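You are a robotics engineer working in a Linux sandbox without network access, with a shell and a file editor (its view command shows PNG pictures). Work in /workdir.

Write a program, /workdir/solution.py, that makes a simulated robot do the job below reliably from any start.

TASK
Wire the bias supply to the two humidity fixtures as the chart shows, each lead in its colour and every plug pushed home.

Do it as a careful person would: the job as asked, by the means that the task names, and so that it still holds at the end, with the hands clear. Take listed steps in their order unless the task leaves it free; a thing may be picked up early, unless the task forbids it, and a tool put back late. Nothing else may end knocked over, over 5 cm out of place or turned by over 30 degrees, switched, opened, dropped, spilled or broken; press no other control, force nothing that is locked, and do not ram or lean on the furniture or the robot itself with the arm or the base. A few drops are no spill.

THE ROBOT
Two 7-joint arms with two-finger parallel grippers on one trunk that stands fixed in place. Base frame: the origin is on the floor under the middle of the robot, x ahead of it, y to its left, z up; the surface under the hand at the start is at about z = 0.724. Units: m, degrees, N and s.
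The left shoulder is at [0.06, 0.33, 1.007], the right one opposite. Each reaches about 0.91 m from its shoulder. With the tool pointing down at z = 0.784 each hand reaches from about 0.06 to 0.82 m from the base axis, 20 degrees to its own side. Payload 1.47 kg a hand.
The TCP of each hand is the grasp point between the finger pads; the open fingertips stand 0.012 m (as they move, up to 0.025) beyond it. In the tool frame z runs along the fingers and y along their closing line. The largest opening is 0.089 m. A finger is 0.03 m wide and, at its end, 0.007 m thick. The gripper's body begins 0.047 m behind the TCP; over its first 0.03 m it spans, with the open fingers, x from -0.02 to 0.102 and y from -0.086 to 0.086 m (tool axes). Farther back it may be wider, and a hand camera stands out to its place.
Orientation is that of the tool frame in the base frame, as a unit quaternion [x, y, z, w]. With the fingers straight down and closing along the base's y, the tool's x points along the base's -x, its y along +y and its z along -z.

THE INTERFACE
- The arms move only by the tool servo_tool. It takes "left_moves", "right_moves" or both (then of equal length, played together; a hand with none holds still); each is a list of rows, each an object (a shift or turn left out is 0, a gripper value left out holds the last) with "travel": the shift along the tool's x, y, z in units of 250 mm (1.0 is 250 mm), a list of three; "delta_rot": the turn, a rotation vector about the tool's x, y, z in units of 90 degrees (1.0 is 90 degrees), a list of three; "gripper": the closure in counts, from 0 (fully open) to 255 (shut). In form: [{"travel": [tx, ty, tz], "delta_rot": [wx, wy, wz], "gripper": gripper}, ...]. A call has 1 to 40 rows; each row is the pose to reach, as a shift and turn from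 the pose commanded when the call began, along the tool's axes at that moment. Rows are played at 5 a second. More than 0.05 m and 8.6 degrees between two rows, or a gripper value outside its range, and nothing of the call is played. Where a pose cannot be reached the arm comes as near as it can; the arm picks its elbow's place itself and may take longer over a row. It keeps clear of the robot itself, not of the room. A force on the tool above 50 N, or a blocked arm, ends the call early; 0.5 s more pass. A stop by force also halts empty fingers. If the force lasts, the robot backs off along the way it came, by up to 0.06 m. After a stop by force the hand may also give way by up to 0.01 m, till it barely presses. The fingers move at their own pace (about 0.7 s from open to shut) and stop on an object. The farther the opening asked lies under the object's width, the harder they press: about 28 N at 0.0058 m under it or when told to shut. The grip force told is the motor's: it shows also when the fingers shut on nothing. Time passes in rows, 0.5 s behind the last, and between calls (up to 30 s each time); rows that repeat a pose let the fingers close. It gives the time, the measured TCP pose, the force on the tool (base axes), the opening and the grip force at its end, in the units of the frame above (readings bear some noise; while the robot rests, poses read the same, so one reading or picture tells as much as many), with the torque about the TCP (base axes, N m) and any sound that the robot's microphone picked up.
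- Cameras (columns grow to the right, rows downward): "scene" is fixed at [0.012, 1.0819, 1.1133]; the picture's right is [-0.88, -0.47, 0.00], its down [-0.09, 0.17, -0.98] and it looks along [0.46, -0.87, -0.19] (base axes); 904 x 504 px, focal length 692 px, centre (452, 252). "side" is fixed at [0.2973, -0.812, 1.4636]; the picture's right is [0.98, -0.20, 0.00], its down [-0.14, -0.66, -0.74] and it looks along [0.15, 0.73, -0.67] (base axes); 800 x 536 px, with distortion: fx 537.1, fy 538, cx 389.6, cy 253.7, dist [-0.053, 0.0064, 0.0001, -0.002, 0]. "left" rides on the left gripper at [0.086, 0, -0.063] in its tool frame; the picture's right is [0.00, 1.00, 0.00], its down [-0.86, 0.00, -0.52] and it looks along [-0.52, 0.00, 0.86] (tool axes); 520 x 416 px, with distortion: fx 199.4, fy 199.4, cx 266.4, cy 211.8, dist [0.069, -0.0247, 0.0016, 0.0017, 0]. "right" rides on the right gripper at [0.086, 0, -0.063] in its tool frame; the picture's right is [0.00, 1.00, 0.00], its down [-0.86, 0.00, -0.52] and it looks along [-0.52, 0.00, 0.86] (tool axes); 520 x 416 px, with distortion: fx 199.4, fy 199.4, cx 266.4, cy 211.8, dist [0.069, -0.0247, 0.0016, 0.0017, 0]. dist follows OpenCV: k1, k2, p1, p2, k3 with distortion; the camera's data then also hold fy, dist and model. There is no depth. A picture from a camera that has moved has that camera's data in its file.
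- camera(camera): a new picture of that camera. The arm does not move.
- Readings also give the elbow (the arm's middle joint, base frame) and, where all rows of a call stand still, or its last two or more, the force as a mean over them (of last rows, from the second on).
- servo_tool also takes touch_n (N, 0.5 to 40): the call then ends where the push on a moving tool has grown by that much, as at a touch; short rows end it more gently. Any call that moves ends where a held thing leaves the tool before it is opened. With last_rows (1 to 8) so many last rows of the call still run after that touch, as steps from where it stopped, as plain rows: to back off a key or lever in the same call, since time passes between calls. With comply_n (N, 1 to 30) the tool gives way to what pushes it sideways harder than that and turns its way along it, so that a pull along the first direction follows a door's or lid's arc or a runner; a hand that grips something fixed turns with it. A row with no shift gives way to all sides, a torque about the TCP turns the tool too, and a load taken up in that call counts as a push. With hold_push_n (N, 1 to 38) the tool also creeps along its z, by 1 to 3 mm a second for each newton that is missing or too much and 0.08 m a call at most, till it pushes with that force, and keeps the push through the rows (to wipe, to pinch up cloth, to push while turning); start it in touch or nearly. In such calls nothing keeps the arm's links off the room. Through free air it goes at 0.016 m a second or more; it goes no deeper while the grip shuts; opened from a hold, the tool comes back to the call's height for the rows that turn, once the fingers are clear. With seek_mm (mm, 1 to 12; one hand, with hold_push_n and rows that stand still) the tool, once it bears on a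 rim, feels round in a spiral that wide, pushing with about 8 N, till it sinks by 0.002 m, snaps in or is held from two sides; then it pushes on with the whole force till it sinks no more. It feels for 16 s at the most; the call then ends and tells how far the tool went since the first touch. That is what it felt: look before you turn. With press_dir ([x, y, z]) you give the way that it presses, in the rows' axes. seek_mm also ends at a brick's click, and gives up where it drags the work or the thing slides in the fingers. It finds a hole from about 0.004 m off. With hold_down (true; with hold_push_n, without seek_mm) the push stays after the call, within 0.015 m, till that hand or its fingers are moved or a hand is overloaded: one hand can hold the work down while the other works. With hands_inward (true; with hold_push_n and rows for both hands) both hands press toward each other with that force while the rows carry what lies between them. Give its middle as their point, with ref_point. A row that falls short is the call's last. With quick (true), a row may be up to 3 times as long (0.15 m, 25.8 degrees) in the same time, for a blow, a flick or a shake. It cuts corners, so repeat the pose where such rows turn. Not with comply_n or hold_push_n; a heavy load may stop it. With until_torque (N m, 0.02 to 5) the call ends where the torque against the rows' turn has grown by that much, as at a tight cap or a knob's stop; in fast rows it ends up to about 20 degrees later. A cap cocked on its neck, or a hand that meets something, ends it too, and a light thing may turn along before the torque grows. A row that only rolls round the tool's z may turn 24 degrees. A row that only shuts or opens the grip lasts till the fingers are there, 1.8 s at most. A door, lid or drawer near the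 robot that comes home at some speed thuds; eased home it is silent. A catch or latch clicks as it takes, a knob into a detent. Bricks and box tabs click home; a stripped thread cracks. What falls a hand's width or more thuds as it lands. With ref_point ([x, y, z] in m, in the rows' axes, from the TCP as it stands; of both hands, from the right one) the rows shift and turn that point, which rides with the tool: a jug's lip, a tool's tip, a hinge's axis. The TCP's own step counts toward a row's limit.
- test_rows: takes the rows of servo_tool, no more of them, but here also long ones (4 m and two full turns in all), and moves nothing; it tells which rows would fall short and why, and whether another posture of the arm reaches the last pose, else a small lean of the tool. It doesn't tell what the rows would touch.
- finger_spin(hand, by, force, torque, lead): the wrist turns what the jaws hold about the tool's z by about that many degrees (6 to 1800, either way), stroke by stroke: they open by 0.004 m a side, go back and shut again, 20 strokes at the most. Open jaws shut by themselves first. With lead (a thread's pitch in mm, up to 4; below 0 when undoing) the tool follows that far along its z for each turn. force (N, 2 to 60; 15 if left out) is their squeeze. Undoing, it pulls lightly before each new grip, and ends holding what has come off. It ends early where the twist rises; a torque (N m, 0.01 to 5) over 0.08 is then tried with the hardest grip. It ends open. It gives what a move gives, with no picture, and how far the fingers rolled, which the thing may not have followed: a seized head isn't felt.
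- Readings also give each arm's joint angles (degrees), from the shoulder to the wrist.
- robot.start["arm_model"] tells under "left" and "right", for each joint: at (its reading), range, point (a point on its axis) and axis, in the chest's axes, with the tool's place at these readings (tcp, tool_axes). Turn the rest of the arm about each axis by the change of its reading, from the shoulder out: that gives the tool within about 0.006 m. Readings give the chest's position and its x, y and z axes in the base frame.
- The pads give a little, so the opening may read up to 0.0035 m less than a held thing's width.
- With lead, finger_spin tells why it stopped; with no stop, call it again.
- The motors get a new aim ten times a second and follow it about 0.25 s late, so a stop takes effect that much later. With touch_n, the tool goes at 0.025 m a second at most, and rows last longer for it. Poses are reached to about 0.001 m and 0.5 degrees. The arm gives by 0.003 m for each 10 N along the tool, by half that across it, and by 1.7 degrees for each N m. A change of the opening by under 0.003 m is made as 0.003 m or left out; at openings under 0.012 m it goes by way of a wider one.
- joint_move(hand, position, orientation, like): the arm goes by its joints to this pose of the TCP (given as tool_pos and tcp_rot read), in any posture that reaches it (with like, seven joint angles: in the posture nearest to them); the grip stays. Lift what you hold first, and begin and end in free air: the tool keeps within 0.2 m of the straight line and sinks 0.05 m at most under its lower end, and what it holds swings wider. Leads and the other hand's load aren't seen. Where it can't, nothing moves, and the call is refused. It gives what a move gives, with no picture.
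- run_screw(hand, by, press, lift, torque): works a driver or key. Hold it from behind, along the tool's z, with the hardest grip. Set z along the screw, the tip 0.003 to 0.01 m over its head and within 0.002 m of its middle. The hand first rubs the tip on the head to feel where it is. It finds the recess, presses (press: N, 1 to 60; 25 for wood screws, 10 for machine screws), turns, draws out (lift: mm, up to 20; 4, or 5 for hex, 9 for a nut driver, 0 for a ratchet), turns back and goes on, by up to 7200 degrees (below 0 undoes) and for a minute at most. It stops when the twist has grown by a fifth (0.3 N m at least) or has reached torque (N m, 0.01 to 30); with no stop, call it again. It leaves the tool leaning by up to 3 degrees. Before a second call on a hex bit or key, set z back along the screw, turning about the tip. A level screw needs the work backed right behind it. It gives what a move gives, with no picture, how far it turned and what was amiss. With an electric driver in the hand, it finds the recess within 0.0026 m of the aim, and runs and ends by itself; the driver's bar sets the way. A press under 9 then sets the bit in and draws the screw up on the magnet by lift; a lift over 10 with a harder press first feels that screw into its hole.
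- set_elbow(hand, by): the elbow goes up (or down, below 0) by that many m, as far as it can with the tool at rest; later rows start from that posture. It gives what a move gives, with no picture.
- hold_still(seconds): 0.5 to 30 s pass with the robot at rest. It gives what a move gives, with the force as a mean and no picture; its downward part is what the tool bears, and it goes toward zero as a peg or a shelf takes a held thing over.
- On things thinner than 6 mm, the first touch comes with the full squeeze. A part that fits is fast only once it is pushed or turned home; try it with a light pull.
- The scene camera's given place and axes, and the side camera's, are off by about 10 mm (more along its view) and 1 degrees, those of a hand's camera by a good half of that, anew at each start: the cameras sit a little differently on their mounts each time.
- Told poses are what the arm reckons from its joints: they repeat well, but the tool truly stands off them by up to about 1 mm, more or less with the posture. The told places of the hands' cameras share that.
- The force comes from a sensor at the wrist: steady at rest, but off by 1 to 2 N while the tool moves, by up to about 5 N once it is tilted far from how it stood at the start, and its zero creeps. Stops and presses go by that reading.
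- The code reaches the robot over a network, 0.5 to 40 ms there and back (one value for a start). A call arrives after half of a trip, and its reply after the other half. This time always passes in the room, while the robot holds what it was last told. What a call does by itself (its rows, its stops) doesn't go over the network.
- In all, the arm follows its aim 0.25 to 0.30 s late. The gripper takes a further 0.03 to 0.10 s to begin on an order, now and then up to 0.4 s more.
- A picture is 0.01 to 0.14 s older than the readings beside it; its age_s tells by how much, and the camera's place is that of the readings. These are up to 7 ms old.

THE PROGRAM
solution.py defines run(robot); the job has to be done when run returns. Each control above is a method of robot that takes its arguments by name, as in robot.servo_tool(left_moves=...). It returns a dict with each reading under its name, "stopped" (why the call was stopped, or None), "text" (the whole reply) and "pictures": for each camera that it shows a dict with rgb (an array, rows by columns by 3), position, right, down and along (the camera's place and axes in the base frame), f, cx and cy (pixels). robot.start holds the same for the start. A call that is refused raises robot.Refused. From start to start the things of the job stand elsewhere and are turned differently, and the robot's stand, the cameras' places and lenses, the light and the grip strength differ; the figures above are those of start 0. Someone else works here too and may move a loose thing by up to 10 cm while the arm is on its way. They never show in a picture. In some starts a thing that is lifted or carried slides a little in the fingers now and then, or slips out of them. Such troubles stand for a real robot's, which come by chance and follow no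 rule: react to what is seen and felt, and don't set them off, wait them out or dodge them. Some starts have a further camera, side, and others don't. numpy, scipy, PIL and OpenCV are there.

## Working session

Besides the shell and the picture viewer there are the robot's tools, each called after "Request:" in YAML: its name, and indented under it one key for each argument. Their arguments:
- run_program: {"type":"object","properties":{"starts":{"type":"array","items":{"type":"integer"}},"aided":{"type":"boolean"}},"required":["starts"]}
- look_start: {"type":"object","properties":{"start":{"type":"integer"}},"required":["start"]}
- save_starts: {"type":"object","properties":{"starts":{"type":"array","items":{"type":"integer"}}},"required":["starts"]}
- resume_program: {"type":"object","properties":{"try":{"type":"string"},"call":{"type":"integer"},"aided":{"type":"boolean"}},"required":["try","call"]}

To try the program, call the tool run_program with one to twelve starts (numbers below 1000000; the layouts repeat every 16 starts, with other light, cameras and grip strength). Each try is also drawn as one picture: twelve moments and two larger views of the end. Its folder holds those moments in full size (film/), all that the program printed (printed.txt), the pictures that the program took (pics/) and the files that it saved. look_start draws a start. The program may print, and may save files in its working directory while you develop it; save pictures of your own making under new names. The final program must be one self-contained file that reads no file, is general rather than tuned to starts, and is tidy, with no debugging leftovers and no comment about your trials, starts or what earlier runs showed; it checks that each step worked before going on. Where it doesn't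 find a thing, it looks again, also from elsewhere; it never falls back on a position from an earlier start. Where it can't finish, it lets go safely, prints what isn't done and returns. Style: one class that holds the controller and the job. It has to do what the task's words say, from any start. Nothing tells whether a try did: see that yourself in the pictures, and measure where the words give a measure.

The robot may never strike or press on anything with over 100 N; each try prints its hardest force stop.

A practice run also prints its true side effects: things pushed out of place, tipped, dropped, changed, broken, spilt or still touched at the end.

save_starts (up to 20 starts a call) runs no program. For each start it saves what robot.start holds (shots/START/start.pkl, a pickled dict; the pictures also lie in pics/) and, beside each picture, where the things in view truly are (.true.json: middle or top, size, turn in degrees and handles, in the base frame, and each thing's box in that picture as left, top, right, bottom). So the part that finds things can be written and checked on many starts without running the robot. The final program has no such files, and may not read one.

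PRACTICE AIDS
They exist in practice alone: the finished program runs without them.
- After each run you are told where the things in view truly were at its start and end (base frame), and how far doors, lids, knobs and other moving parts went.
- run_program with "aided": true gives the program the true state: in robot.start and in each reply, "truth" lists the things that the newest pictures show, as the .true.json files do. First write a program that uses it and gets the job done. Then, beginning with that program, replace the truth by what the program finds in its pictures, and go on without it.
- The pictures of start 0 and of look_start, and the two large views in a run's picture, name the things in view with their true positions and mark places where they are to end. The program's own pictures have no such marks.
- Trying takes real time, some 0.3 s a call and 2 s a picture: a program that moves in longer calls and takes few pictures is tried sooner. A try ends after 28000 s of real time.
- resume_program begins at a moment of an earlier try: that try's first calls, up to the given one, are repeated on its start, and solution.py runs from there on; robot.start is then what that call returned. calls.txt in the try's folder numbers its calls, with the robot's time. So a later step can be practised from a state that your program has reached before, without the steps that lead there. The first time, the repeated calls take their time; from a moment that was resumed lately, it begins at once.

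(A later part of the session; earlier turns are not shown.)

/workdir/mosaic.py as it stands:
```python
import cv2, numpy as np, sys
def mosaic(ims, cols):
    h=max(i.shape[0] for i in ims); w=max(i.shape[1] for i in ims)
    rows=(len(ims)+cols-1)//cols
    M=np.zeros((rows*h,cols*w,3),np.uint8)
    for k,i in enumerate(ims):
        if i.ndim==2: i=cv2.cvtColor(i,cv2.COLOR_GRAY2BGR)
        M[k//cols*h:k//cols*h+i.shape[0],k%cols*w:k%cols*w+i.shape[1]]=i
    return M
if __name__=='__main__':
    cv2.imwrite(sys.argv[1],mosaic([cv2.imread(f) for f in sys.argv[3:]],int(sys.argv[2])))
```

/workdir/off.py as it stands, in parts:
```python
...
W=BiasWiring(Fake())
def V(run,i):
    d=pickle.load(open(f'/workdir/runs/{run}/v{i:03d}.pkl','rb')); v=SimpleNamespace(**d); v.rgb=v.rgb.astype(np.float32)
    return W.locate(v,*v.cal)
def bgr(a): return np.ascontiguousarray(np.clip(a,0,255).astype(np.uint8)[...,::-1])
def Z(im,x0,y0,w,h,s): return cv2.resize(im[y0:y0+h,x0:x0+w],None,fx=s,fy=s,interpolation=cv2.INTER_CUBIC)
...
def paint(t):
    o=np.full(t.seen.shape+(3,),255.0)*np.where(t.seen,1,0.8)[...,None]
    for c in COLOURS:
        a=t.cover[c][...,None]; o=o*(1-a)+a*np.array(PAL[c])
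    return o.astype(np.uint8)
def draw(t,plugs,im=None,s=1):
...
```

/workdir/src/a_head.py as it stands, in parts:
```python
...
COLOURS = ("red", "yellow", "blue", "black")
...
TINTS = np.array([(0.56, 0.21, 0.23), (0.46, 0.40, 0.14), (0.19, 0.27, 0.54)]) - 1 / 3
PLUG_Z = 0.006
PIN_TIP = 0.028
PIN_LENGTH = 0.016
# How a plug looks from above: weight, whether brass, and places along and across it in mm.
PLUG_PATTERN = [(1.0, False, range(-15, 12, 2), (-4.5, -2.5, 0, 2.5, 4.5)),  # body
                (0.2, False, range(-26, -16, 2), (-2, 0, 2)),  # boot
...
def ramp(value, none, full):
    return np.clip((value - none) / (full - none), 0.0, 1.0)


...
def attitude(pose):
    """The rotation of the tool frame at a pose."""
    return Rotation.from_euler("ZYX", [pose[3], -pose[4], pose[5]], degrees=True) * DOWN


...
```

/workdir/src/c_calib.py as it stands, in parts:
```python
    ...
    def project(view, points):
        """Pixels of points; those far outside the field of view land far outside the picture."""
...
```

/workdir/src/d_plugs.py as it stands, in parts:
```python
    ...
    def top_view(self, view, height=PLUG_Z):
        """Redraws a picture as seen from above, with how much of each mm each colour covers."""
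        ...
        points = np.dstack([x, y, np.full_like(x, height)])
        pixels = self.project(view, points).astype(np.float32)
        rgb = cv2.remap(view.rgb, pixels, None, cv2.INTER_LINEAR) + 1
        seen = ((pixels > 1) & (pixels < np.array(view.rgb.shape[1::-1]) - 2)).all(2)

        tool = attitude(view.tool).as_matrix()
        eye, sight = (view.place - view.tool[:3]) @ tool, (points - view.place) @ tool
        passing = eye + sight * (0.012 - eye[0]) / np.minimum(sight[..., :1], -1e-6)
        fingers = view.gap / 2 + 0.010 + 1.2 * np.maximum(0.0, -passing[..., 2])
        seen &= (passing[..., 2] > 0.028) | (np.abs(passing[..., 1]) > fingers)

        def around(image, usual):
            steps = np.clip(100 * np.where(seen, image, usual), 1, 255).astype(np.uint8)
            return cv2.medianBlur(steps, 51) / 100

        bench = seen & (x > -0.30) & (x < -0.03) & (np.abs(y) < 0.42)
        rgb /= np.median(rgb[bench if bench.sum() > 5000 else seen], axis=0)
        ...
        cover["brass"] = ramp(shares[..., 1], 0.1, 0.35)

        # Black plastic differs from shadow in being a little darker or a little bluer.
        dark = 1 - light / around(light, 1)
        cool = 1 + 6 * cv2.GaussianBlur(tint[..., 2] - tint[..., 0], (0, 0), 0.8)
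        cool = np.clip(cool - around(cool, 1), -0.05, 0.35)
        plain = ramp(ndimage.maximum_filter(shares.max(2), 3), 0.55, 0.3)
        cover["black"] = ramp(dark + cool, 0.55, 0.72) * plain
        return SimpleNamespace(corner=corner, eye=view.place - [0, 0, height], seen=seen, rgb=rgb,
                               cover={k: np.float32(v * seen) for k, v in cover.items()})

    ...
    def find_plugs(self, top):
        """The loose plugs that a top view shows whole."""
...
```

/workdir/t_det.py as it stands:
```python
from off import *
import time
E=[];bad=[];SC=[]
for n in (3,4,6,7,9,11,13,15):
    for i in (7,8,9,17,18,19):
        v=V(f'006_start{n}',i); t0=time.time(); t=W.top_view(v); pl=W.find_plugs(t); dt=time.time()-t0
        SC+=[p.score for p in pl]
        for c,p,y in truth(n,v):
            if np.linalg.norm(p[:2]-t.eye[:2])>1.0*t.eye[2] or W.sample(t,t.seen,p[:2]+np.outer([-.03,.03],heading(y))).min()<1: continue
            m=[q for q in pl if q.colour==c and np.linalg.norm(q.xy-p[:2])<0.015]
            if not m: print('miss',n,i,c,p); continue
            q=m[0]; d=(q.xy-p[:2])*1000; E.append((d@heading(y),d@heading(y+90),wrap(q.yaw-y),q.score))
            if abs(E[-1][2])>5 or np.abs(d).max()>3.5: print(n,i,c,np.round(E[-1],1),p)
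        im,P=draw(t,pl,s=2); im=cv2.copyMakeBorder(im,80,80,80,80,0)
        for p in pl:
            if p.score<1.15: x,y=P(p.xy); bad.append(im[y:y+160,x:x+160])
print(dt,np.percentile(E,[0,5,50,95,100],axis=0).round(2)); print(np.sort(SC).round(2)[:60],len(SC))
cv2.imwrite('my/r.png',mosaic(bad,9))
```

```bash
cd /workdir; for n in 0 4 11; do echo == $n; grep -v "^  " runs/007_start$n/log.txt | sed -e 's/CONNECT /\n/;s/PUSH True/P+/;s/PUSH False/P-/;s/RESULT .* //' -e 's/^SEEN \([0-9]*\) .* at /S\1/;s/ cord .*//;s/crowd /c/;s/\.0,/,/;s/\.0\]/]/;s/^PICK \(.\)[a-z]* \(-*1\) .*) \(....\).*/pick\1\2:\3/' | tr '\n' ' ' | sed 's/  /\n/g'; echo; done; grep found runs/007_start7/log.txt | head -6
```

```text
== 0
adjust left True [16, 13, 14, 8, 9, 7, 7] [16, 13, 14, 8, 9, 7, 7] mount [-1.8 -4.8 -10.9] origin [632.9 -80.0 724] 7.82 adjust right True [12, 12, 12, 9, 9, 9, 6] [12, 12, 12, 9, 9, 9, 6] mount [1.6 -5.0 -3.9] origin [632.9 -81.1 723.7] 7.75
yellow->3 at [-72, -234] 12 S20[-72, -233] 14 c0 pickr-1:0.02 P+ True
yellow->B1 at [-60, -288] 14 S22[-74, -266] -66 c0 pickr-1:0.02 P+ True
red->1 at [-65, 342] 32 S24[-65, 340] 30 c0 pickl1:0.02 P+ True
red->A1 at [-94, 389] 32 S26[-94, 389] 58 c0 pickl1:0.02 P+ True
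blue->4 at [-127, -98] 168 S28[-113, -97] -4 c407 PULL True S33[-204, -73] -6 c90 PULL True S34[-300, -57] 32 c7 pickl1:0.02 P+ True
blue->B2 at [-86, -108] 14 S36[-115, -107] -4 c316 PULL True S37[-190, -123] -50 c0 pickr-1:0.02 P+ True
black->2 at [-119, 131] -22 S39[-119, 131] -22 c0 pickr-1:0.02 P+ True
black->A2 at [-91, 180] -16 S41[-88, 179] -28 c0 pickl1:0.02 P+ True
blue->6 at [-92, 33] -4 S43[-93, 32] -2 c3 pickr-1:0.02 P+ True
blue->A4 at [-91, 89] -2 S45[-88, 91] 28 c40 PULL True S46[-136, 71] 44 c0 pickr-1:0.02 P+ True
yellow->5 at [-66, 280] 22 S48[-63, 279] 22 c4 pickr-1:None S49[-61, 276] 24 c27 PULL False pickr-1:None S50[-60, 274] 24 c0 pickr-1:None S51[-59, 271] 18 c98 PULL True S53[-145, 225] 38 c0 pickr-1:None S54[-137, 231] 38 c0 pickr-1:None False
yellow->A3 at [-101, 271] 14 S55[-98, 270] 12 c22 PULL True False
red->B3 at [-116, -72] -12 S63[-115, -74] -10 c5 pickr-1:0.02 P+ True
red->7 at [-117, -28] -14 S65[-104, -4] 50 c200 PULL True S67[-224, -118] 96 c0 pickr1:0.02 P+ True
black->B4 at [-214, -366] -14 S70[-183, -415] -58 c0 pickr-1:0.02 P+ True
black->8 at [-70, -201] 10 S72[-69, -196] 4 c145 PULL True S74[-152, -202] 46 c0 pickr1:0.02 P+ True
yellow->5 at [-137, 231] 38 S76[-143, 227] 38 c0 pickr-1:None S77[-138, 231] 38 c0 pickr-1:None S78[-137, 231] 38 c0 pickr-1:None S79[-137, 231] 38 c0 pickr-1:None S80[-138, 231] 38 c0 pickr-1:None False
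yellow->A3 at [-205, 233] 12 S85[-101, 270] 14 c112 PULL True S90[-101, 272] 12 c80 PULL True S91[-203, 252] 24 c0 pickl1:0.02 P+ True END 15 real 1479.4439146518707 sim 813.0 
== 4
adjust left True [16, 13, 14, 9, 9, 8, 0] [16, 13, 14, 9, 9, 8, 5] mount [5.4 -4.6 -2.2] origin [654.3 -69.3 718.7] 7.17 adjust right True [12, 12, 12, 8, 9, 10, 6] [12, 12, 12, 8, 9, 10, 6] mount [3.1 -1.4 2.8] origin [653.5 -68.9 718.8] 7.13
black->8 at [-51, -319] 0 S20[-55, -318] 4 c0 pickr-1:0.02 P+ True
black->B4 at [-51, -374] 0 S22[-50, -378] -28 c0 pickr-1:0.02 P+ True
blue->4 at [-91, -177] 38 S24[-92, -177] 38 c0 pickr1:0.02 P+ True
blue->B2 at [-55, -218] 28 False
blue->6 at [-70, 28] 4 S33[-72, 29] 4 c0 pickr-1:0.02 P+ True
blue->A4 at [-76, 85] 4 S35[-74, 86] 24 c0 pickl1:0.02 P+ True
black->2 at [-117, 133] 16 S37[-116, 132] 12 c190 PULL True S38[-164, 119] 16 c0 pickl1:0.02 P+ True
black->A2 at [-130, 187] 14 S40[-128, 190] 30 c0 pickl1:0.02 P+ True
red->B3 at [-118, -93] 24 S42[-118, -94] 26 c165 PULL True S43[-183, -130] 24 c0 pickr-1:0.02 P+ True
red->7 at [-142, -44] 26 S46[-143, -44] 64 c0 pickr1:0.02 P+ True
red->1 at [-163, 355] -26 S48[-162, 356] -26 c0 pickl1:0.02 P+ True
red->A1 at [-138, 406] -26 S50[-131, 405] 68 c0 pickl1:0.02 P- P- P- P- P- P- PUTDOWN S57[-170, 265] 34 c16 PULL True S58[-228, 210] 88 c114 PULL True S59[-226, 165] 88 c0 pickl1:0.02 P+ True
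yellow->5 at [-152, 231] -8 S61[-157, 231] 20 c86 PULL True S62[-216, 209] 2 c0 pickl1:0.02 P+ True
yellow->A3 at [-143, 289] 0 S64[-145, 287] 56 c57 PULL True S65[-201, 123] 90 c0 pickl1:0.02 P+ True
yellow->3 at [-163, -218] 22 S67[-163, -218] 24 c129 PULL True S68[-210, -232] 22 c0 pickr-1:0.02 P+ True
yellow->B1 at [-151, -270] 22 S70[-161, -247] -82 c13 PULL True S71[-192, -109] -86 c0 pickr-1:0.02 P+ True
blue->B2 at [-23, -212] 36 S73[-31, -221] 32 c1487 PULL True False END 15 real 1250.2756922245026 sim 714.4 
== 11
adjust left True [15, 12, 12, 9, 10, 8, 7] [15, 12, 12, 9, 10, 8, 7] mount [2.2 -5.3 -1.1] origin [708.7 -59.0 711.8] 9.52 adjust right True [11, 11, 12, 8, 8, 7, 0] [11, 11, 12, 8, 8, 7, 5] mount [0.3 4.4 -4.4] origin [709.0 -58.3 712] 9.55
red->B3 at [-60, -78] 0 S24[-60, -78] -2 c0 pickr-1:0.02 P+ True
red->7 at [-58, -23] -2 False
blue->B2 at [-72, -166] -2 S33[-71, -166] -2 c0 pickr-1:0.02 P+ True
blue->4 at [-68, -110] -2 S35[-67, -107] 8 c0 pickr-1:0.02 P+ True
blue->6 at [-95, 8] 4 S37[-95, 8] 4 c35 PULL True S38[-143, 3] 10 c0 pickr-1:0.02 P+ True
blue->A4 at [-97, 63] 4 S40[-96, 66] 26 c0 pickl1:0.02 P+ True
yellow->3 at [-115, -224] 16 S42[-114, -224] 16 c0 pickr-1:0.02 P+ True
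yellow->B1 at [-97, -278] 14 S44[-64, -265] -58 c202 PULL False False
yellow->5 at [-115, 240] 2 S48[-113, 240] 2 c0 pickr-1:0.02 P+ True
yellow->A3 at [-115, 295] 0 S50[-115, 296] 72 c0 pickl1:0.02 P+ True
red->1 at [-140, 356] -26 S52[-139, 356] -26 c0 pickl1:0.02 P+ True
red->A1 at [-114, 405] -26 S54[-110, 404] 70 c0 pickl1:0.02 P+ True
black->A2 at [-138, 170] 14 S56[-139, 168] 14 c216 PULL True S57[-188, 159] 14 c0 pickl1:0.02 P+ True
black->2 at [-122, 115] 14 S59[-123, 115] 14 c173 PULL True S61[-128, 77] -52 c136 PULL False pickl1:None S62[-128, 76] -54 c123 PULL False pickl1:None S63[-127, 76] -56 c127 PULL False pickl1:None S64[-127, 75] -56 c121 PULL False pickl1:None S65[-127, 75] -58 c122 PULL False pickl1:None False
black->8 at [-157, -322] -38 S66[-157, -323] -38 c0 pickr-1:0.02 P+ True
black->B4 at [-182, -379] -26 S69[-183, -382] -76 c0 pickr-1:0.02 P+ True
red->7 at [-61, -48] 42 S75[-62, -49] 44 c451 PULL True S76[-98, -87] 46 c0 pickr1:0.02 P+ True
yellow->B1 at [-65, -266] -62 S78[-76, -250] -60 c110 PULL False pickr-1:0.02 P+ True
black->2 at [-129, 76] -58 S80[-127, 74] -60 c113 PULL False pickl1:None S81[-127, 74] -60 c120 PULL False pickl1:None S82[-127, 74] -60 c113 PULL False pickl1:None S83[-126, 73] -60 c122 PULL False pickl1:None S84[-126, 73] -60 c120 PULL False pickl1:None False END 15 real 1128.7587242126465 sim 686.7 
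  found [('w', -74, -272, -10, 1.6), ('w', -65, -217, -10, 1.6), ('e', -107, 73, 6, 1.63), ('e', -102, 18, 6, 1.63), ('e', -127, -168, -10, 1.62), ('e', -117, -113, -10, 1.61), ('k', -72, 134, -16, 1.63)]
  found [('d', -84, -24, 0, 1.59), ('d', -84, -78, 2, 1.58), ('w', -75, -272, -10, 1.54), ('e', -127, -168, -8, 1.61), ('e', -117, -113, -8, 1.61), ('e', -102, 18, 8, 1.52), ('k', -178, -375, -12, 1.62), ('k', -165, -321, -12, 1.58)]
  found [('w', -75, -272, -8, 1.62), ('w', -65, -217, -8, 1.62), ('e', -118, -113, -8, 1.64), ('e', -128, -169, -10, 1.62), ('k', -167, -322, -12, 1.62), ('k', -179, -377, -14, 1.52)]
  found [('d', -86, -79, 0, 1.51), ('d', -86, -23, 0, 1.5), ('w', -114, 240, -30, 1.59), ('e', -118, -113, -10, 1.62), ('k', -56, 188, -16, 1.61), ('k', -72, 135, -14, 1.58)]
  found [('d', -158, 313, 16, 1.64), ('d', -171, 367, 14, 1.37), ('w', -84, 287, -30, 1.64), ('w', -182, 363, 138, 1.02), ('e', -108, 74, 6, 1.63), ('e', -103, 18, 6, 1.62)]
  found [('d', -158, 313, 14, 1.63), ('d', -171, 368, 16, 1.46), ('w', -113, 240, -32, 1.57), ('k', -71, 135, -18, 1.55), ('k', -55, 188, -18, 1.46)]
```

View /workdir/runs/007_start0/film.png

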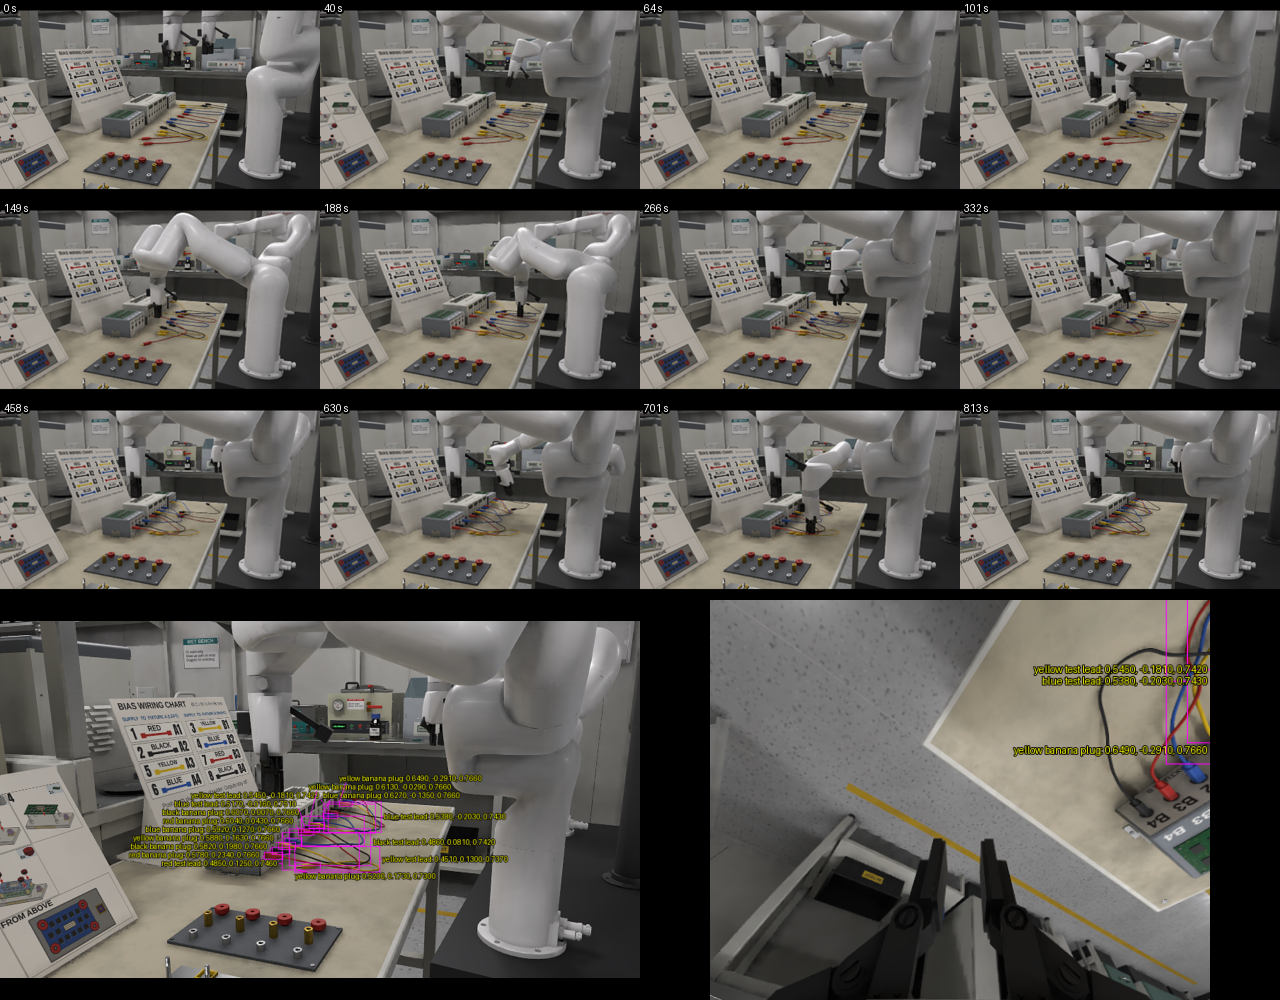

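```bash
cd /workdir && cat > cv.py <<'EOF'
from off import *
# usage: cv.py cols run:idx,idx ...   (c = clutter png, v = raw view, t = top view with detections)
ims=[]
for a in sys.argv[2:]:
    run,ids=a.split(':'); run=run.replace('_','_start')
    for k in ids.split(','):
        kind,i=k[0],int(k[1:])
        if i<0: i+=len(glob.glob(f'runs/{run}/v*.pkl'))
        if kind=='c': im=cv2.imread(f'runs/{run}/c{i:03d}.png')
        elif kind=='d': im=cv2.imread(f'runs/{run}/c{i:03d}.png')[:,180:].copy()
        elif kind=='v': im=np.ascontiguousarray(bgr(V(run,i).rgb)[::-1,::-1])
        elif kind=='z':
            v=V(run,i); x,y=W.project(v,v.tool[:3]+attitude(v.tool).apply([-0.005,0,0.02])).astype(int); im=np.ascontiguousarray(Z(bgr(255*(v.rgb/255)**0.7),x-50,y-60,100,120,3)[::-1,::-1])
        else:
            t=W.top_view(V(run,i)); im=draw(t,W.find_plugs(t),paint(t) if kind=='p' else None)[0]
        cv2.putText(im,f'{run[9:]}:{i}',(2,12),0,0.45,(255,255,255),1); ims.append(im)
cv2.imwrite('my/r.png',mosaic(ims,int(sys.argv[1])))
EOF
python cv.py 3 007_0:v-1,v-2 007_4:v-1,v-2 007_11:v-1,v-2; cp my/r.png my/r2.png; python cv.py 4 007_0:c28,c33,c34,c48,c53,c55,c65,c85 007_4:c37,c50,c57,c73 007_11:c44,c59,c61,c75; grep -A12 "SEEN 53" runs/007_start0/log.txt | cut -c1-250;  grep -A8 "SEEN 61" runs/007_start11/log.txt | cut -c1-250; grep -A16 "SEEN 50" runs/007_start4/log.txt | cut -c1-250
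```

```text
SEEN 53 yellow->5 at [-145.0, 225.0] 38 crowd 0 cord 41
  #315 t434.4 r [-150.9 219.7 80.0 38.0 0.0 0.0] err [-0.4 0.1 -0.3 -0.1 -0.2 0.3] gap 21.1 F [0.2, -0.2, -0.2] q [7, 50, 54, 94, -45, 61, -151]   
  #316 t437.1 r [-150.9 219.7 26.5 38.0 0.0 0.0] err [0.2 -0.3 -0.4 -0.1 -0.2 0.2] gap 21.1 F [0.0, 0.0, 0.2] q [10, 55, 50, 94, -49, 56, -149]   
  #317 t438.2 r [-150.8 219.6 26.4 38.0 -0.1 0.1] err [0.3 -0.2 -0.3 -0.1 -0.1 0.1] gap 3.3 F [0.2, -0.0, 0.0] q [10, 55, 50, 94, -49, 56, -149]   
  #318 t439.4 r [-150.8 219.6 26.4 38.0 -0.1 0.1] err [0.3 -0.2 -0.3 -0.1 -0.1 0.1] gap 21.1 F [0.2, -0.0, -0.2] q [10, 55, 50, 94, -49, 56, -149]   
PICK right -1 (0.0015, np.float64(0.0)) None
  #319 t441.4 r [-117.0 246.2 120.0 38.0 -20.0 0.0] err [-3.5 -2.0 -0.2 -0.1 1.7 0.1] gap 21.1 F [-0.0, -0.1, 0.0] q [37, 72, 45, 30, -38, 104, -168]   OUT
  #321 view 54 right
  found [('w', -137, 231, 38, 1.14)]
SEEN 54 yellow->5 at [-137.0, 231.0] 38 crowd 0 cord 41
  #322 t444.2 r [-143.4 225.8 80.0 38.0 0.0 0.0] err [0.2 -0.6 -0.4 0.2 -0.1 -0.2] gap 21.1 F [0.1, -0.3, -0.4] q [4, 58, 63, 90, -55, 68, -147]   
  #323 t446.9 r [-143.4 225.8 26.5 38.0 0.0 0.0] err [0.3 0.2 -0.4 0.2 -0.0 -0.1] gap 21.1 F [0.1, -0.1, -0.2] q [6, 62, 59, 90, -58, 63, -146]   
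  #324 t452.6 r [-143.3 225.9 26.4 38.0 -0.0 -0.0] err [0.3 0.1 -0.2 0.1 -0.1 -0.2] gap 4.1 F [0.5, 0.0, -0.1] q [6, 62, 59, 90, -59, 63, -146]   
SEEN 61 black->2 at [-128.0, 77.0] -52 crowd 136 cord 1
PULL False
  #327 t435.4 l [-133.2 82.9 80.0 -52.0 0.0 0.0] err [0.4 0.6 0.3 0.4 -0.1 0.3] gap 20.8 F [-0.3, 0.1, -0.3] q [-13, 62, 66, 90, -60, 69, -157]   
  #328 t438.2 l [-133.2 82.9 29.0 -52.0 0.0 0.0] err [1.5 -0.2 3.0 0.4 -0.1 0.2] gap 20.8 F [-0.4, 0.4, 1.9] q [-11, 66, 62, 90, -63, 65, -156]  stopped in row 2 (left hand): the force on the tool changed by as much as was asked; the c 
  #329 t439.0 l [-131.7 82.7 32.5 -51.6 -0.1 0.2] err [-1.1 0.4 -0.1 -0.0 0.1 0.0] gap 20.8 F [0.0, -0.5, 0.9] q [-11, 65, 62, 90, -63, 65, -156]   
PICK left 1 (0.004, np.float64(0.03)) None
  #330 t441.0 l [-106.7 49.0 120.0 -52.0 -20.0 0.0] err [-4.2 3.6 -1.9 -0.2 2.3 -0.2] gap 20.8 F [-0.1, -0.4, -0.3] q [20, 78, 71, 29, -66, 109, -175]   OUT
  #332 view 62 left
  found [('k', -128, 76, -54, 1.45)]
SEEN 50 red->A1 at [-131.0, 405.0] 68 crowd 0 cord 41
  #282 t381.6 l [-134.2 397.7 80.0 68.0 0.0 0.0] err [-1.1 -0.0 -0.1 -0.1 0.2 0.0] gap 20.8 F [0.3, 0.3, -0.2] q [-76, 33, 78, 138, -48, 46, -67]   
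  #283 t384.3 l [-134.2 397.7 26.5 68.0 0.0 0.0] err [0.2 -0.2 0.4 -0.1 0.1 -0.1] gap 20.8 F [0.1, 0.2, -0.3] q [-65, 38, 64, 136, -58, 41, -61]   
  #284 t385.4 l [-134.2 397.7 26.6 68.0 0.0 -0.0] err [0.1 -0.2 0.3 -0.1 0.1 -0.0] gap 12.0 F [0.3, 0.1, -0.2] q [-65, 38, 65, 136, -58, 41, -61]   
  #285 t386.8 l [-134.2 397.7 95.0 68.0 0.0 0.0] err [-0.1 -0.1 -0.1 -0.1 0.2 0.0] gap 12.0 F [0.5, -0.1, -0.5] q [-79, 32, 82, 137, -46, 48, -69]   
PICK left 1 (0.0015, np.float64(0.0)) 0.026893278329595205
  #286 t389.3 l [-46.1 319.0 70.9 0.0 0.0 0.0] err [-0.2 -0.2 0.3 0.1 0.2 -0.0] gap 12.0 F [0.0, 0.2, -0.4] q [-51, 54, 71, 113, -61, 62, -124]   
  #287 t390.1 l [-46.1 319.0 62.9 0.0 0.0 0.0] err [-0.0 0.1 0.9 0.2 0.1 -0.2] gap 12.0 F [0.3, 0.3, -0.3] q [-51, 55, 70, 113, -61, 61, -124]   
  #289 view 51 left
  #290 t392.4 l [-24.1 319.0 62.9 0.0 0.0 0.0] err [-2.7 -0.2 -0.7 0.1 -0.4 -0.1] gap 12.0 F [-6.2, 1.0, 0.8] q [-48, 56, 68, 108, -60, 63, -126]   
  #291 t393.4 l [-16.1 319.0 62.9 0.0 0.0 0.0] err [-8.5 -0.3 -0.4 0.1 -1.0 0.2] gap 12.0 F [-20.5, 4.5, 7.2] q [-47, 57, 68, 107, -60, 64, -127]   
  #292 t394.3 l [-8.4 319.0 62.9 0.0 0.0 0.0] err [-13.5 -0.2 -1.6 0.2 -2.2 0.3] gap 12.0 F [-30.6, 6.4, 9.2] q [-46, 57, 68, 105, -59, 65, -128]   
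  #293 t395.1 l [-4.3 319.0 62.9 0.0 0.0 0.0] err [-12.2 -0.2 -3.0 -0.1 -1.8 0.2] gap 12.0 F [-25.4, 5.0, 5.3] q [-45, 58, 67, 104, -59, 65, -128]   
  #294 t395.9 l [1.6 319.0 62.9 0.0 0.0 0.0] err [-17.7 -0.2 -3.2 -0.2 -1.5 0.2] gap 12.0 F [-37.8, 7.3, 8.5] q [-45, 58, 67, 104, -60, 64, -128]   
  #295 t396.6 l [3.1 319.0 62.9 0.0 0.0 0.0] err [-18.9 -0.2 -3.4 -0.1 -0.9 0.3] gap 12.0 F [-42.9, 11.1, 13.0] q [-45, 58, 67, 105, -60, 64, -128]   
  #296 t398.1 l [-46.1 319.0 62.9 0.0 0.0 0.0] err [0.4 0.3 -0.1 0.1 -0.1 0.1] gap 12.0 F [0.1, 0.1, -0.1] q [-50, 55, 70, 113, -61, 61, -124]   
PUSH False
```

View /workdir/my/r2.png

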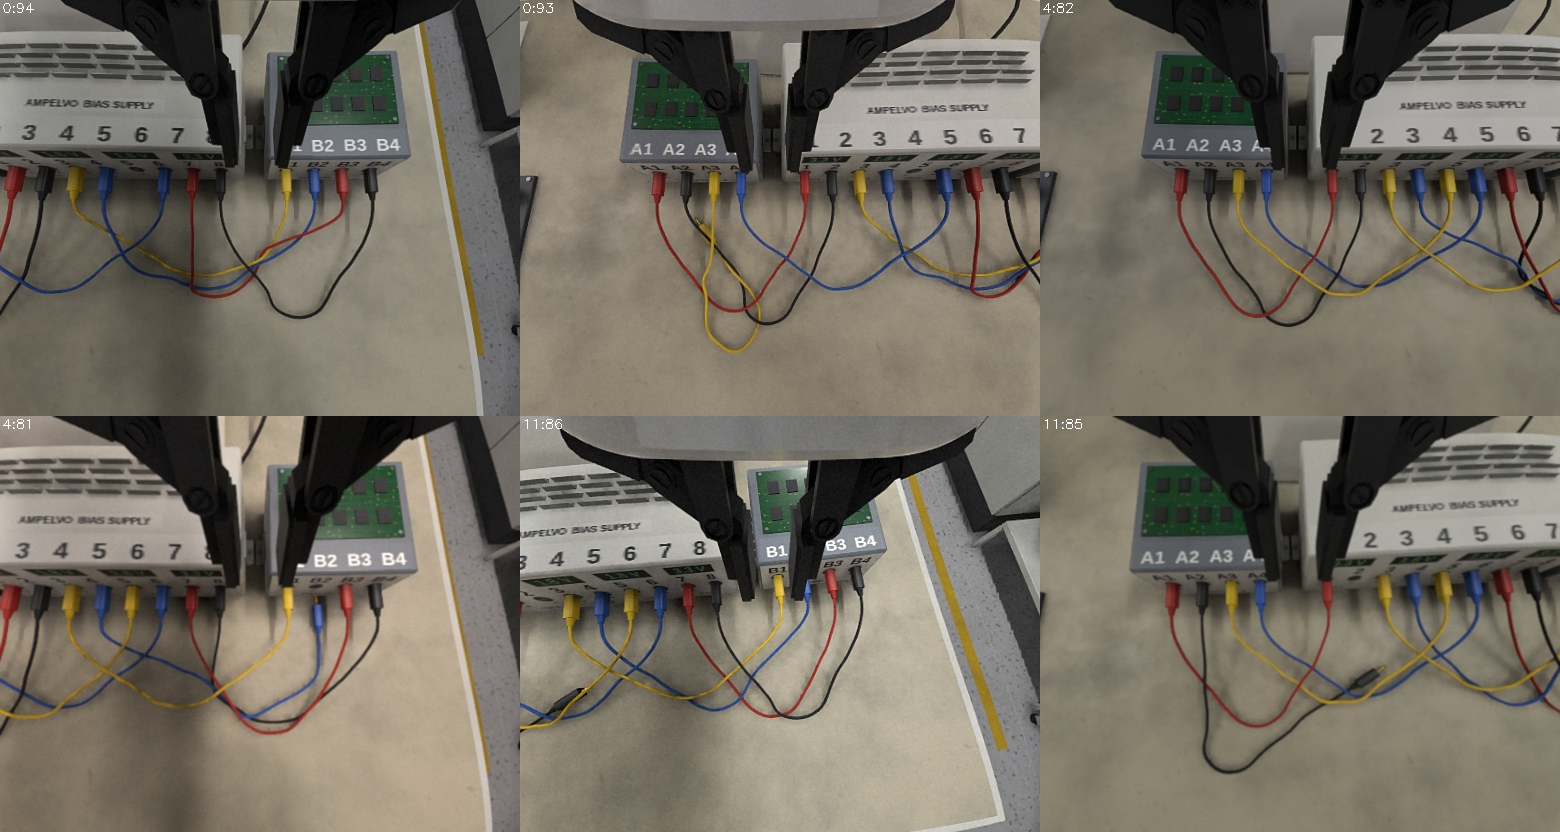

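View /workdir/my/r.png

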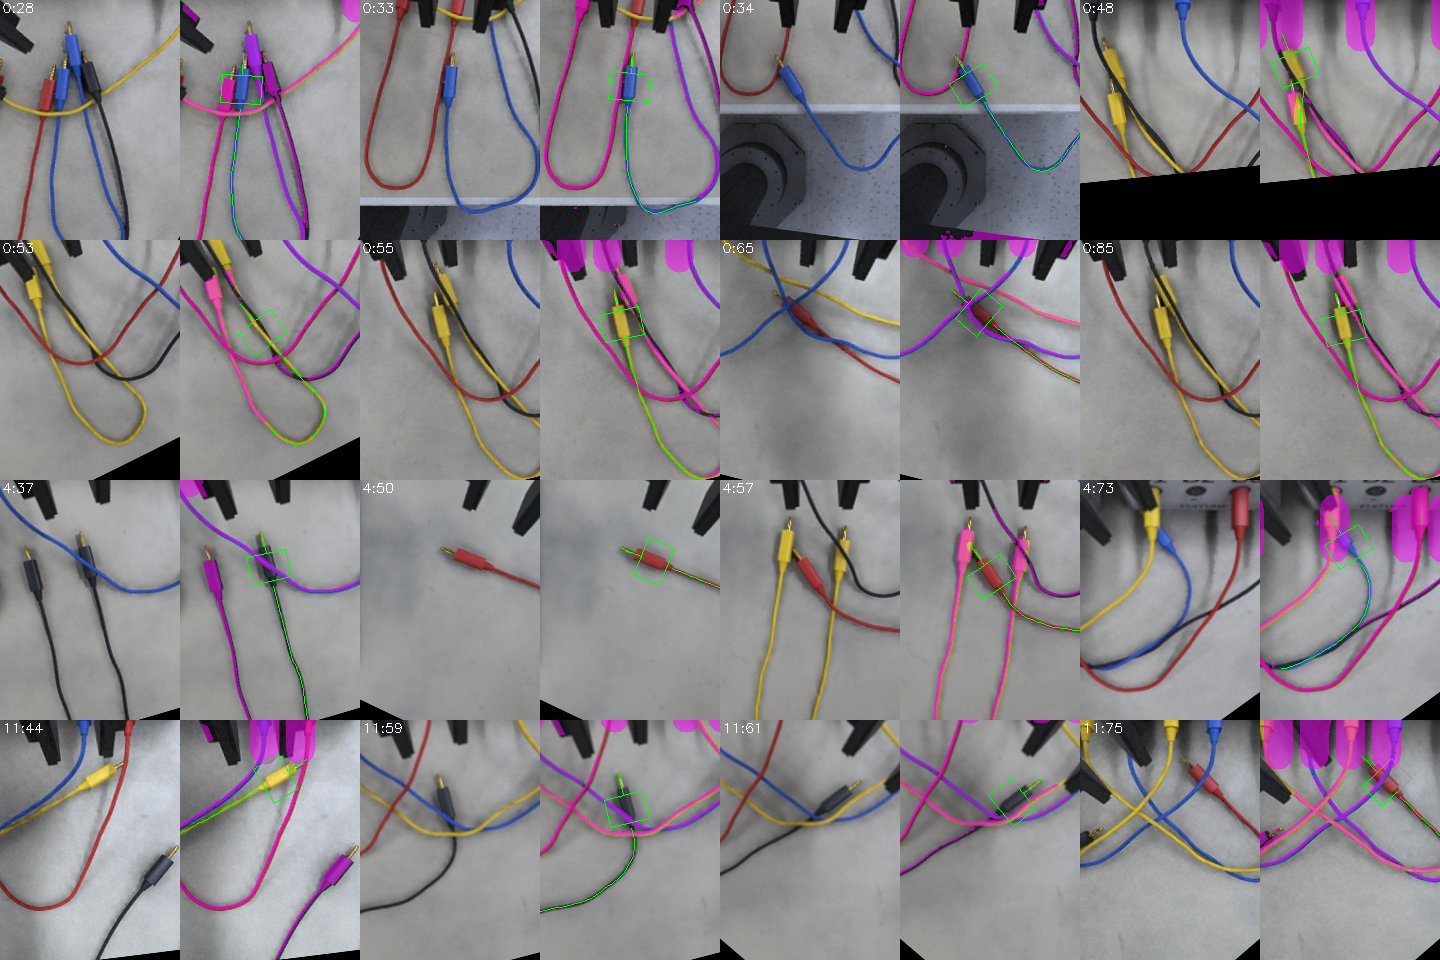

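```bash
cd /workdir && python cv.py 5 007_4:z49,z51,z52,z53,z56,z60,z21,z25,z63,z39 007_0:z21,z25,z35,z40 007_11:z25; sed -n '/#296/,/PUTDOWN/p' runs/007_start4/log.txt | sed 's/ q \[.*\] / /' | cut -c1-150 | head -24; grep -h snap runs/007_start*/log.txt | sed 's/ q \[.*\] / /' | awk '{print $3,$4,$11,$12,$13,$15,$20,$22,$23,$24}' | tr -d '[],' | awk '{printf "%s d%.1f y%s z%s F%s| ",$1,$2+$3+36,$4,$5,$7}'; echo; grep -h -o "\] [a-z].*" runs/007_start*/log.txt | grep -v "gap\|origin" | sort | uniq -c; grep -h -o "\] [a-z][a-z, ]*$" runs/007_start*/log.txt | sort | uniq -c
```

```text
  #296 t398.1 l [-46.1 319.0 62.9 0.0 0.0 0.0] err [0.4 0.3 -0.1 0.1 -0.1 0.1] gap 12.0 F [0.1, 0.1, -0.1]   
PUSH False
  #297 t398.9 l [-46.1 319.0 65.9 0.0 0.0 0.0] err [0.3 0.3 -0.1 0.1 -0.1 0.1] gap 12.0 F [0.2, 0.1, -0.7]   
  #299 view 52 left
  #300 t401.3 l [-24.1 319.0 65.9 0.0 0.0 0.0] err [-6.0 -0.7 -1.1 -0.1 -0.9 0.2] gap 12.0 F [-13.5, 2.6, 3.4]   
  #301 t402.2 l [-16.1 319.0 65.9 0.0 0.0 0.0] err [-13.1 -1.4 -2.2 -0.2 -1.6 0.4] gap 12.0 F [-27.2, 4.7, 6.9]   
  #302 t403.0 l [-10.8 319.0 65.9 0.0 0.0 0.0] err [-15.4 -1.5 -5.6 -0.4 -2.0 0.5] gap 12.0 F [-29.6, 3.7, 2.4]   
  #303 t403.7 l [-6.4 319.0 65.9 0.0 0.0 0.0] err [-16.3 -1.6 -7.7 -0.5 -2.3 0.4] gap 12.0 F [-30.0, 3.5, -1.6]   
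  #304 t404.5 l [-2.1 319.0 65.9 0.0 0.0 0.0] err [-17.4 -1.3 -9.8 -0.5 -2.5 0.5] gap 12.0 F [-31.0, 3.4, -4.1]   
  #305 t405.2 l [1.9 319.0 65.9 0.0 0.0 0.0] err [-17.9 -1.2 -11.6 -0.3 -2.2 0.4] gap 12.0 F [-34.7, 5.5, -4.5]   
  #306 t406.0 l [4.5 319.0 65.9 0.0 0.0 0.0] err [-20.5 -1.2 -11.7 -0.3 -1.9 0.3] gap 12.0 F [-37.0, 4.0, -5.0]   
  #307 t406.7 l [6.3 319.0 65.9 0.0 0.0 0.0] err [-22.2 -1.3 -11.8 -0.2 -1.7 0.3] gap 12.0 F [-46.3, 9.1, 0.5]   
  #308 t408.5 l [-46.1 319.0 65.9 0.0 0.0 0.0] err [-0.3 0.7 0.2 0.1 -0.1 0.0] gap 12.0 F [0.0, 0.2, -0.5]   
PUSH False
  #309 t409.2 l [-46.1 319.0 59.9 0.0 0.0 0.0] err [0.2 0.1 -0.0 0.1 -0.1 0.1] gap 12.0 F [0.3, 0.3, -0.4]   
  #311 view 53 left
  #312 t411.6 l [-24.1 319.0 59.9 0.0 0.0 0.0] err [-0.1 -0.3 -0.6 0.1 -0.1 0.1] gap 12.0 F [-0.0, -0.1, -0.4]   
  #313 t412.5 l [-16.1 319.0 59.9 0.0 0.0 0.0] err [-0.2 -0.4 -0.5 0.2 -0.1 0.1] gap 12.0 F [0.1, 0.2, -0.5]   
  #314 t413.5 l [-8.1 319.0 59.9 0.0 0.0 0.0] err [-7.8 -0.8 -1.5 -0.2 -0.8 0.2] gap 12.0 F [-17.6, 2.6, 3.6]   
  #315 t414.4 l [-0.1 319.0 59.9 0.0 0.0 0.0] err [-15.8 -0.8 -1.6 -0.2 -0.7 0.3] gap 12.0 F [-37.3, 8.5, 11.4]   
  #316 t415.2 l [1.6 319.0 59.9 0.0 0.0 0.0] err [-17.5 -0.8 -1.7 -0.2 -0.7 0.3] gap 12.0 F [-42.2, 10.2, 12.1]   
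  #317 t416.8 l [-46.1 319.0 59.9 0.0 0.0 0.0] err [-0.5 -0.1 0.1 0.1 -0.1 0.1] gap 12.0 F [0.1, 0.2, -0.3]   
PUSH False
  #318 t417.5 l [-46.1 319.0 68.9 0.0 0.0 0.0] err [-0.2 0.4 -0.0 0.2 -0.1 0.0] gap 12.0 F [0.1, 0.1, -0.4]   
r d15.9 y0.3 z0.0 F-10.9| r d14.7 y0.3 z0.2 F-15.1| l d16.5 y-0.5 z0.1 F-23.6| l d18.0 y-0.4 z-0.2 F-22.2| l d16.9 y-0.8 z-0.1 F-20.2| r d15.7 y0.4 z0.6 F-13.6| r d14.2 y0.3 z0.4 F-14.1| l d15.1 y-0.5 z0.0 F-10.8| r d16.4 y0.1 z-0.3 F-8.1| r d16.9 y0.4 z0.3 F-8.9| r d14.9 y0.2 z0.1 F-14.7| r d16.0 y1.0 z0.2 F-11.7| r d14.3 y-0.0 z-0.1 F-16.2| r d15.0 y0.9 z-0.2 F-14.5| l d18.3 y-0.5 z0.2 F-22.6| r d15.2 y-0.0 z0.0 F-19.1| r d14.7 y0.0 z0.2 F-16.5| r d14.8 y0.1 z-0.3 F-15.6| r d16.2 y0.1 z-0.1 F-11.1| l d17.3 y-0.1 z0.2 F-24.9| r d16.0 y0.2 z-0.1 F-13.4| r d16.1 y0.2 z0.1 F-14.2| l d16.3 y-0.1 z0.3 F-10.7| l d16.8 y0.0 z-0.1 F-25.0| l d15.9 y0.2 z-0.1 F-10.1| l d15.4 y0.2 z-0.3 F-29.7| r d15.1 y0.1 z0.4 F-15.6| r d15.8 y-0.2 z0.0 F-14.2| r d14.5 y-0.4 z0.5 F-20.0| r d16.2 y-0.0 z-0.0 F-13.0| r d11.8 y0.4 z-0.1 F-23.4| r d15.1 y-0.2 z0.3 F-17.7| r d18.9 y-0.3 z-0.4 F-27.8| r d15.9 y-0.1 z0.3 F-11.4| l d17.0 y-0.3 z-0.4 F-22.3| l d17.8 y-0.5 z0.3 F-21.5| l d16.0 y-0.1 z0.1 F-10.7| r d16.4 y0.0 z0.3 F-11.3| r d16.4 y-0.3 z-0.1 F-10.0| l d16.5 y-0.3 z-0.2 F-8.6| l d18.5 y0.1 z-0.9 F-21.0| l d15.5 y-0.2 z-0.1 F-8.7| l d14.9 y-0.2 z0.0 F-10.5| r d16.0 y0.1 z0.4 F-10.8| r d15.9 y0.0 z0.1 F-11.8| 
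     45 ] snap  
```

View /workdir/my/r.png

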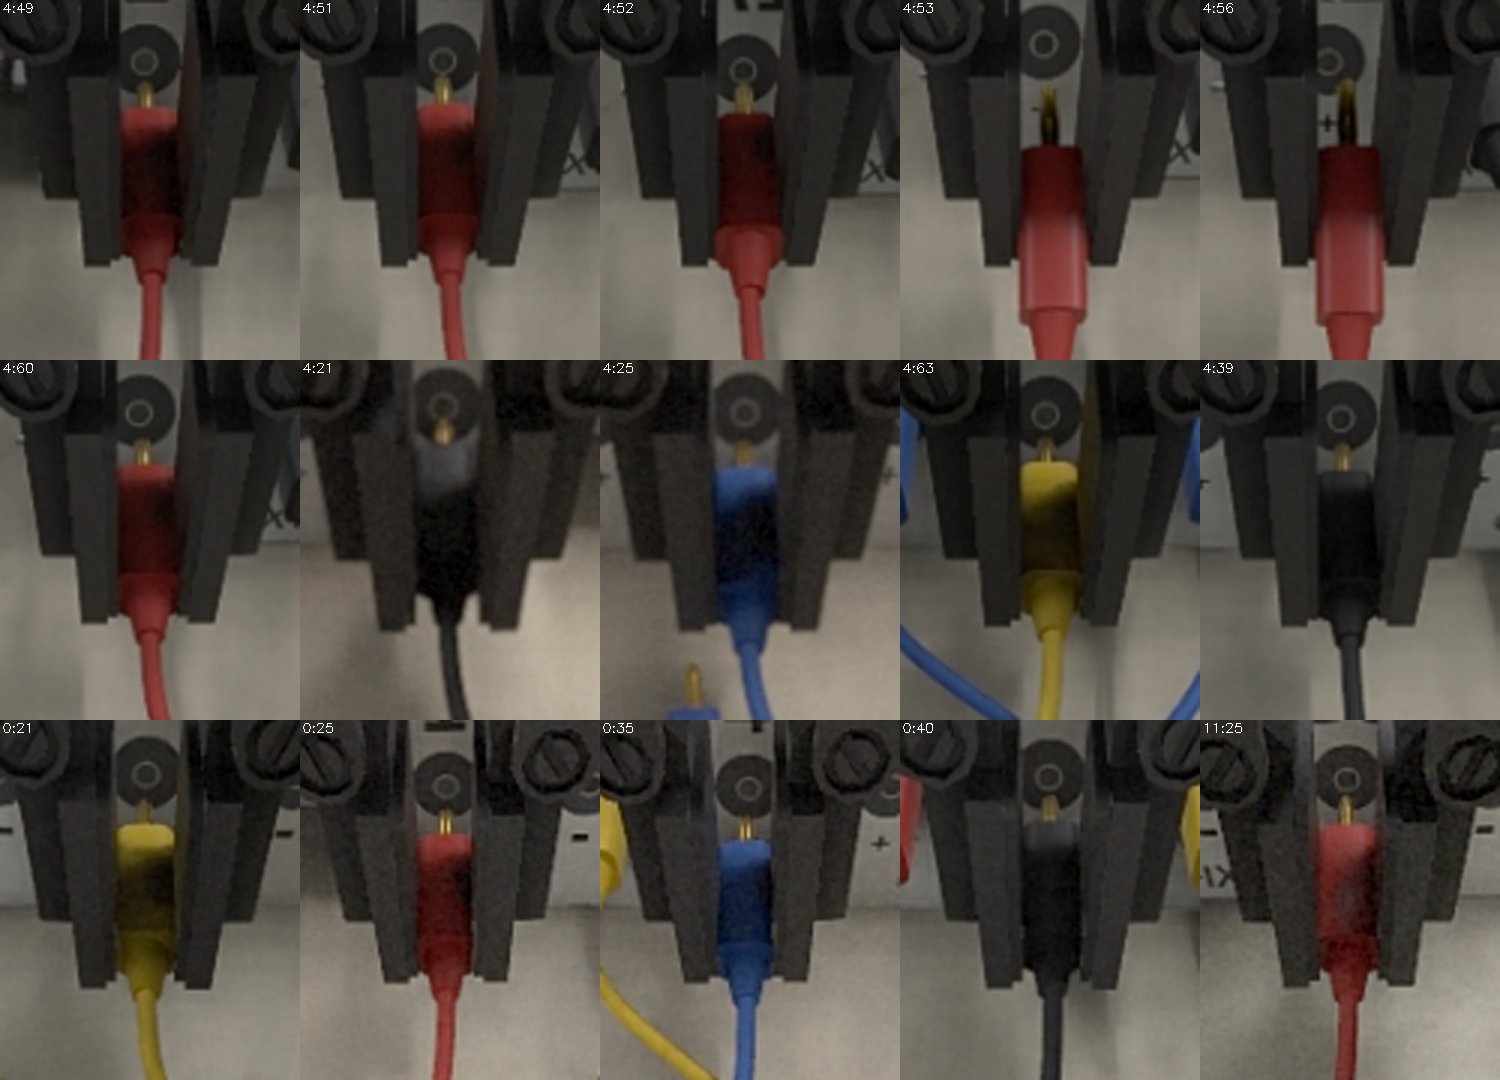

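```bash
cd /workdir && python - <<'EOF'
s=open('src/d_plugs.py').read()
a=s.index("        fingers = view.gap / 2"); b=s.index("        return SimpleNamespace(corner=corner")
s=s[:a]+'''        beside, down = np.abs(passing[..., 1]) - view.gap / 2, passing[..., 2]
        seen &= (down > 0.028) | (down > -0.03) & (
            (beside < -0.002 - 0.18 * view.gap) | (beside > 0.010 + 1.2 * np.maximum(0, -down)))

        def around(image, usual):
            steps = np.clip(100 * np.where(seen, image, usual), 1, 255).astype(np.uint8)
            return cv2.medianBlur(steps, 51) / 100

        bench = seen & (x > -0.30) & (x < -0.03) & (np.abs(y) < 0.42)
        rgb /= np.median(rgb[bench if bench.sum() > 5000 else seen], axis=0)
        tint = rgb / rgb.sum(2, keepdims=True) - 1 / 3
        light = rgb.mean(2) / around(rgb.mean(2), 1)
        lengths = np.linalg.norm(TINTS, axis=1)
        shares = tint @ TINTS.T / lengths
        shares = np.where(shares == shares.max(2, keepdims=True), shares / lengths, 0)
        shares *= np.minimum(1, light[..., None] / LIGHTS)
        cover = {name: ramp(shares[..., k], 0.35, 0.75) for k, name in enumerate(COLOURS[:3])}
        cover["brass"] = ramp(shares[..., 1], 0.1, 0.3)

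        # Black plastic differs from shadow in being a little darker or a little bluer.
        cool = 1 + 6 * cv2.GaussianBlur(tint[..., 2] - tint[..., 0], (0, 0), 0.8)
        cool = np.clip(cool - around(cool, 1), 0, 0.35)
        cool *= ramp(ndimage.maximum_filter(shares[..., 2], 5), 0.55, 0.3)
        cover["black"] = ramp(1 - light + cool, 0.52, 0.7) * ramp(shares.max(2), 0.55, 0.35)
'''+s[b:]
open('src/d_plugs.py','w').write(s)
s=open('src/a_head.py').read()
s=s.replace("PLUG_Z = 0.006\n","LIGHTS = np.array([0.85, 0.45, 0.55])\nPLUG_Z = 0.006\n")
s=s.replace("(-4.5, -2.5, 0, 2.5, 4.5)","(-5, -3.7, 0, 3.7, 5)")
open('src/a_head.py','w').write(s)
EOF
cat > t_top.py <<'EOF'
from off import *
ims=[]
for a in sys.argv[1:]:
    run,i=a.split(':'); t=W.top_view(V(run.replace('_','_start'),int(i))); pl=W.find_plugs(t)
    ims+=[x[150:510,330:720] for x in (draw(t,pl,s=2)[0],draw(t,[],paint(t),s=2)[0])]
cv2.imwrite('my/r.png',mosaic(ims,4))
EOF
python t_top.py 007_0:48 007_0:85 007_0:28 007_0:65 007_11:61 007_7:18; python t_det.py | tail -8; grep -h -A1 "^PICK .* 0.0[0-9]*$" runs/007_start*/log.txt | grep -o "F \[[^]]*\]" | tr -d 'F[],' | awk '{f=sqrt($1*$1+$2*$2+$3*$3); if(f>1.2) printf "%.1f ",f}'
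```

```text
miss 9 19 yellow [-0.2107 -0.1602  0.0048]
0.2538614273071289 [[-5.51 -2.59 -2.24  0.91]
 [-2.15 -0.87 -1.62  1.13]
 [-0.11  0.48  0.36  1.57]
 [ 1.44  1.86  2.32  1.64]
 [ 3.75  5.78  2.81  1.65]]
[0.71 0.72 0.76 0.77 0.77 0.79 0.81 0.82 0.84 0.85 0.86 0.87 0.88 0.88 0.91 0.92 0.93 0.94 0.94 0.94 0.94 0.94 0.95 0.96 0.96 0.96 0.97 0.99 1.02 1.03 1.03 1.04 1.06 1.06 1.09 1.09 1.1  1.12 1.12
 1.13 1.15 1.15 1.16 1.16 1.17 1.18 1.18 1.19 1.19 1.2  1.2  1.21 1.21 1.22 1.23 1.25 1.25 1.25 1.26 1.27] 342
```

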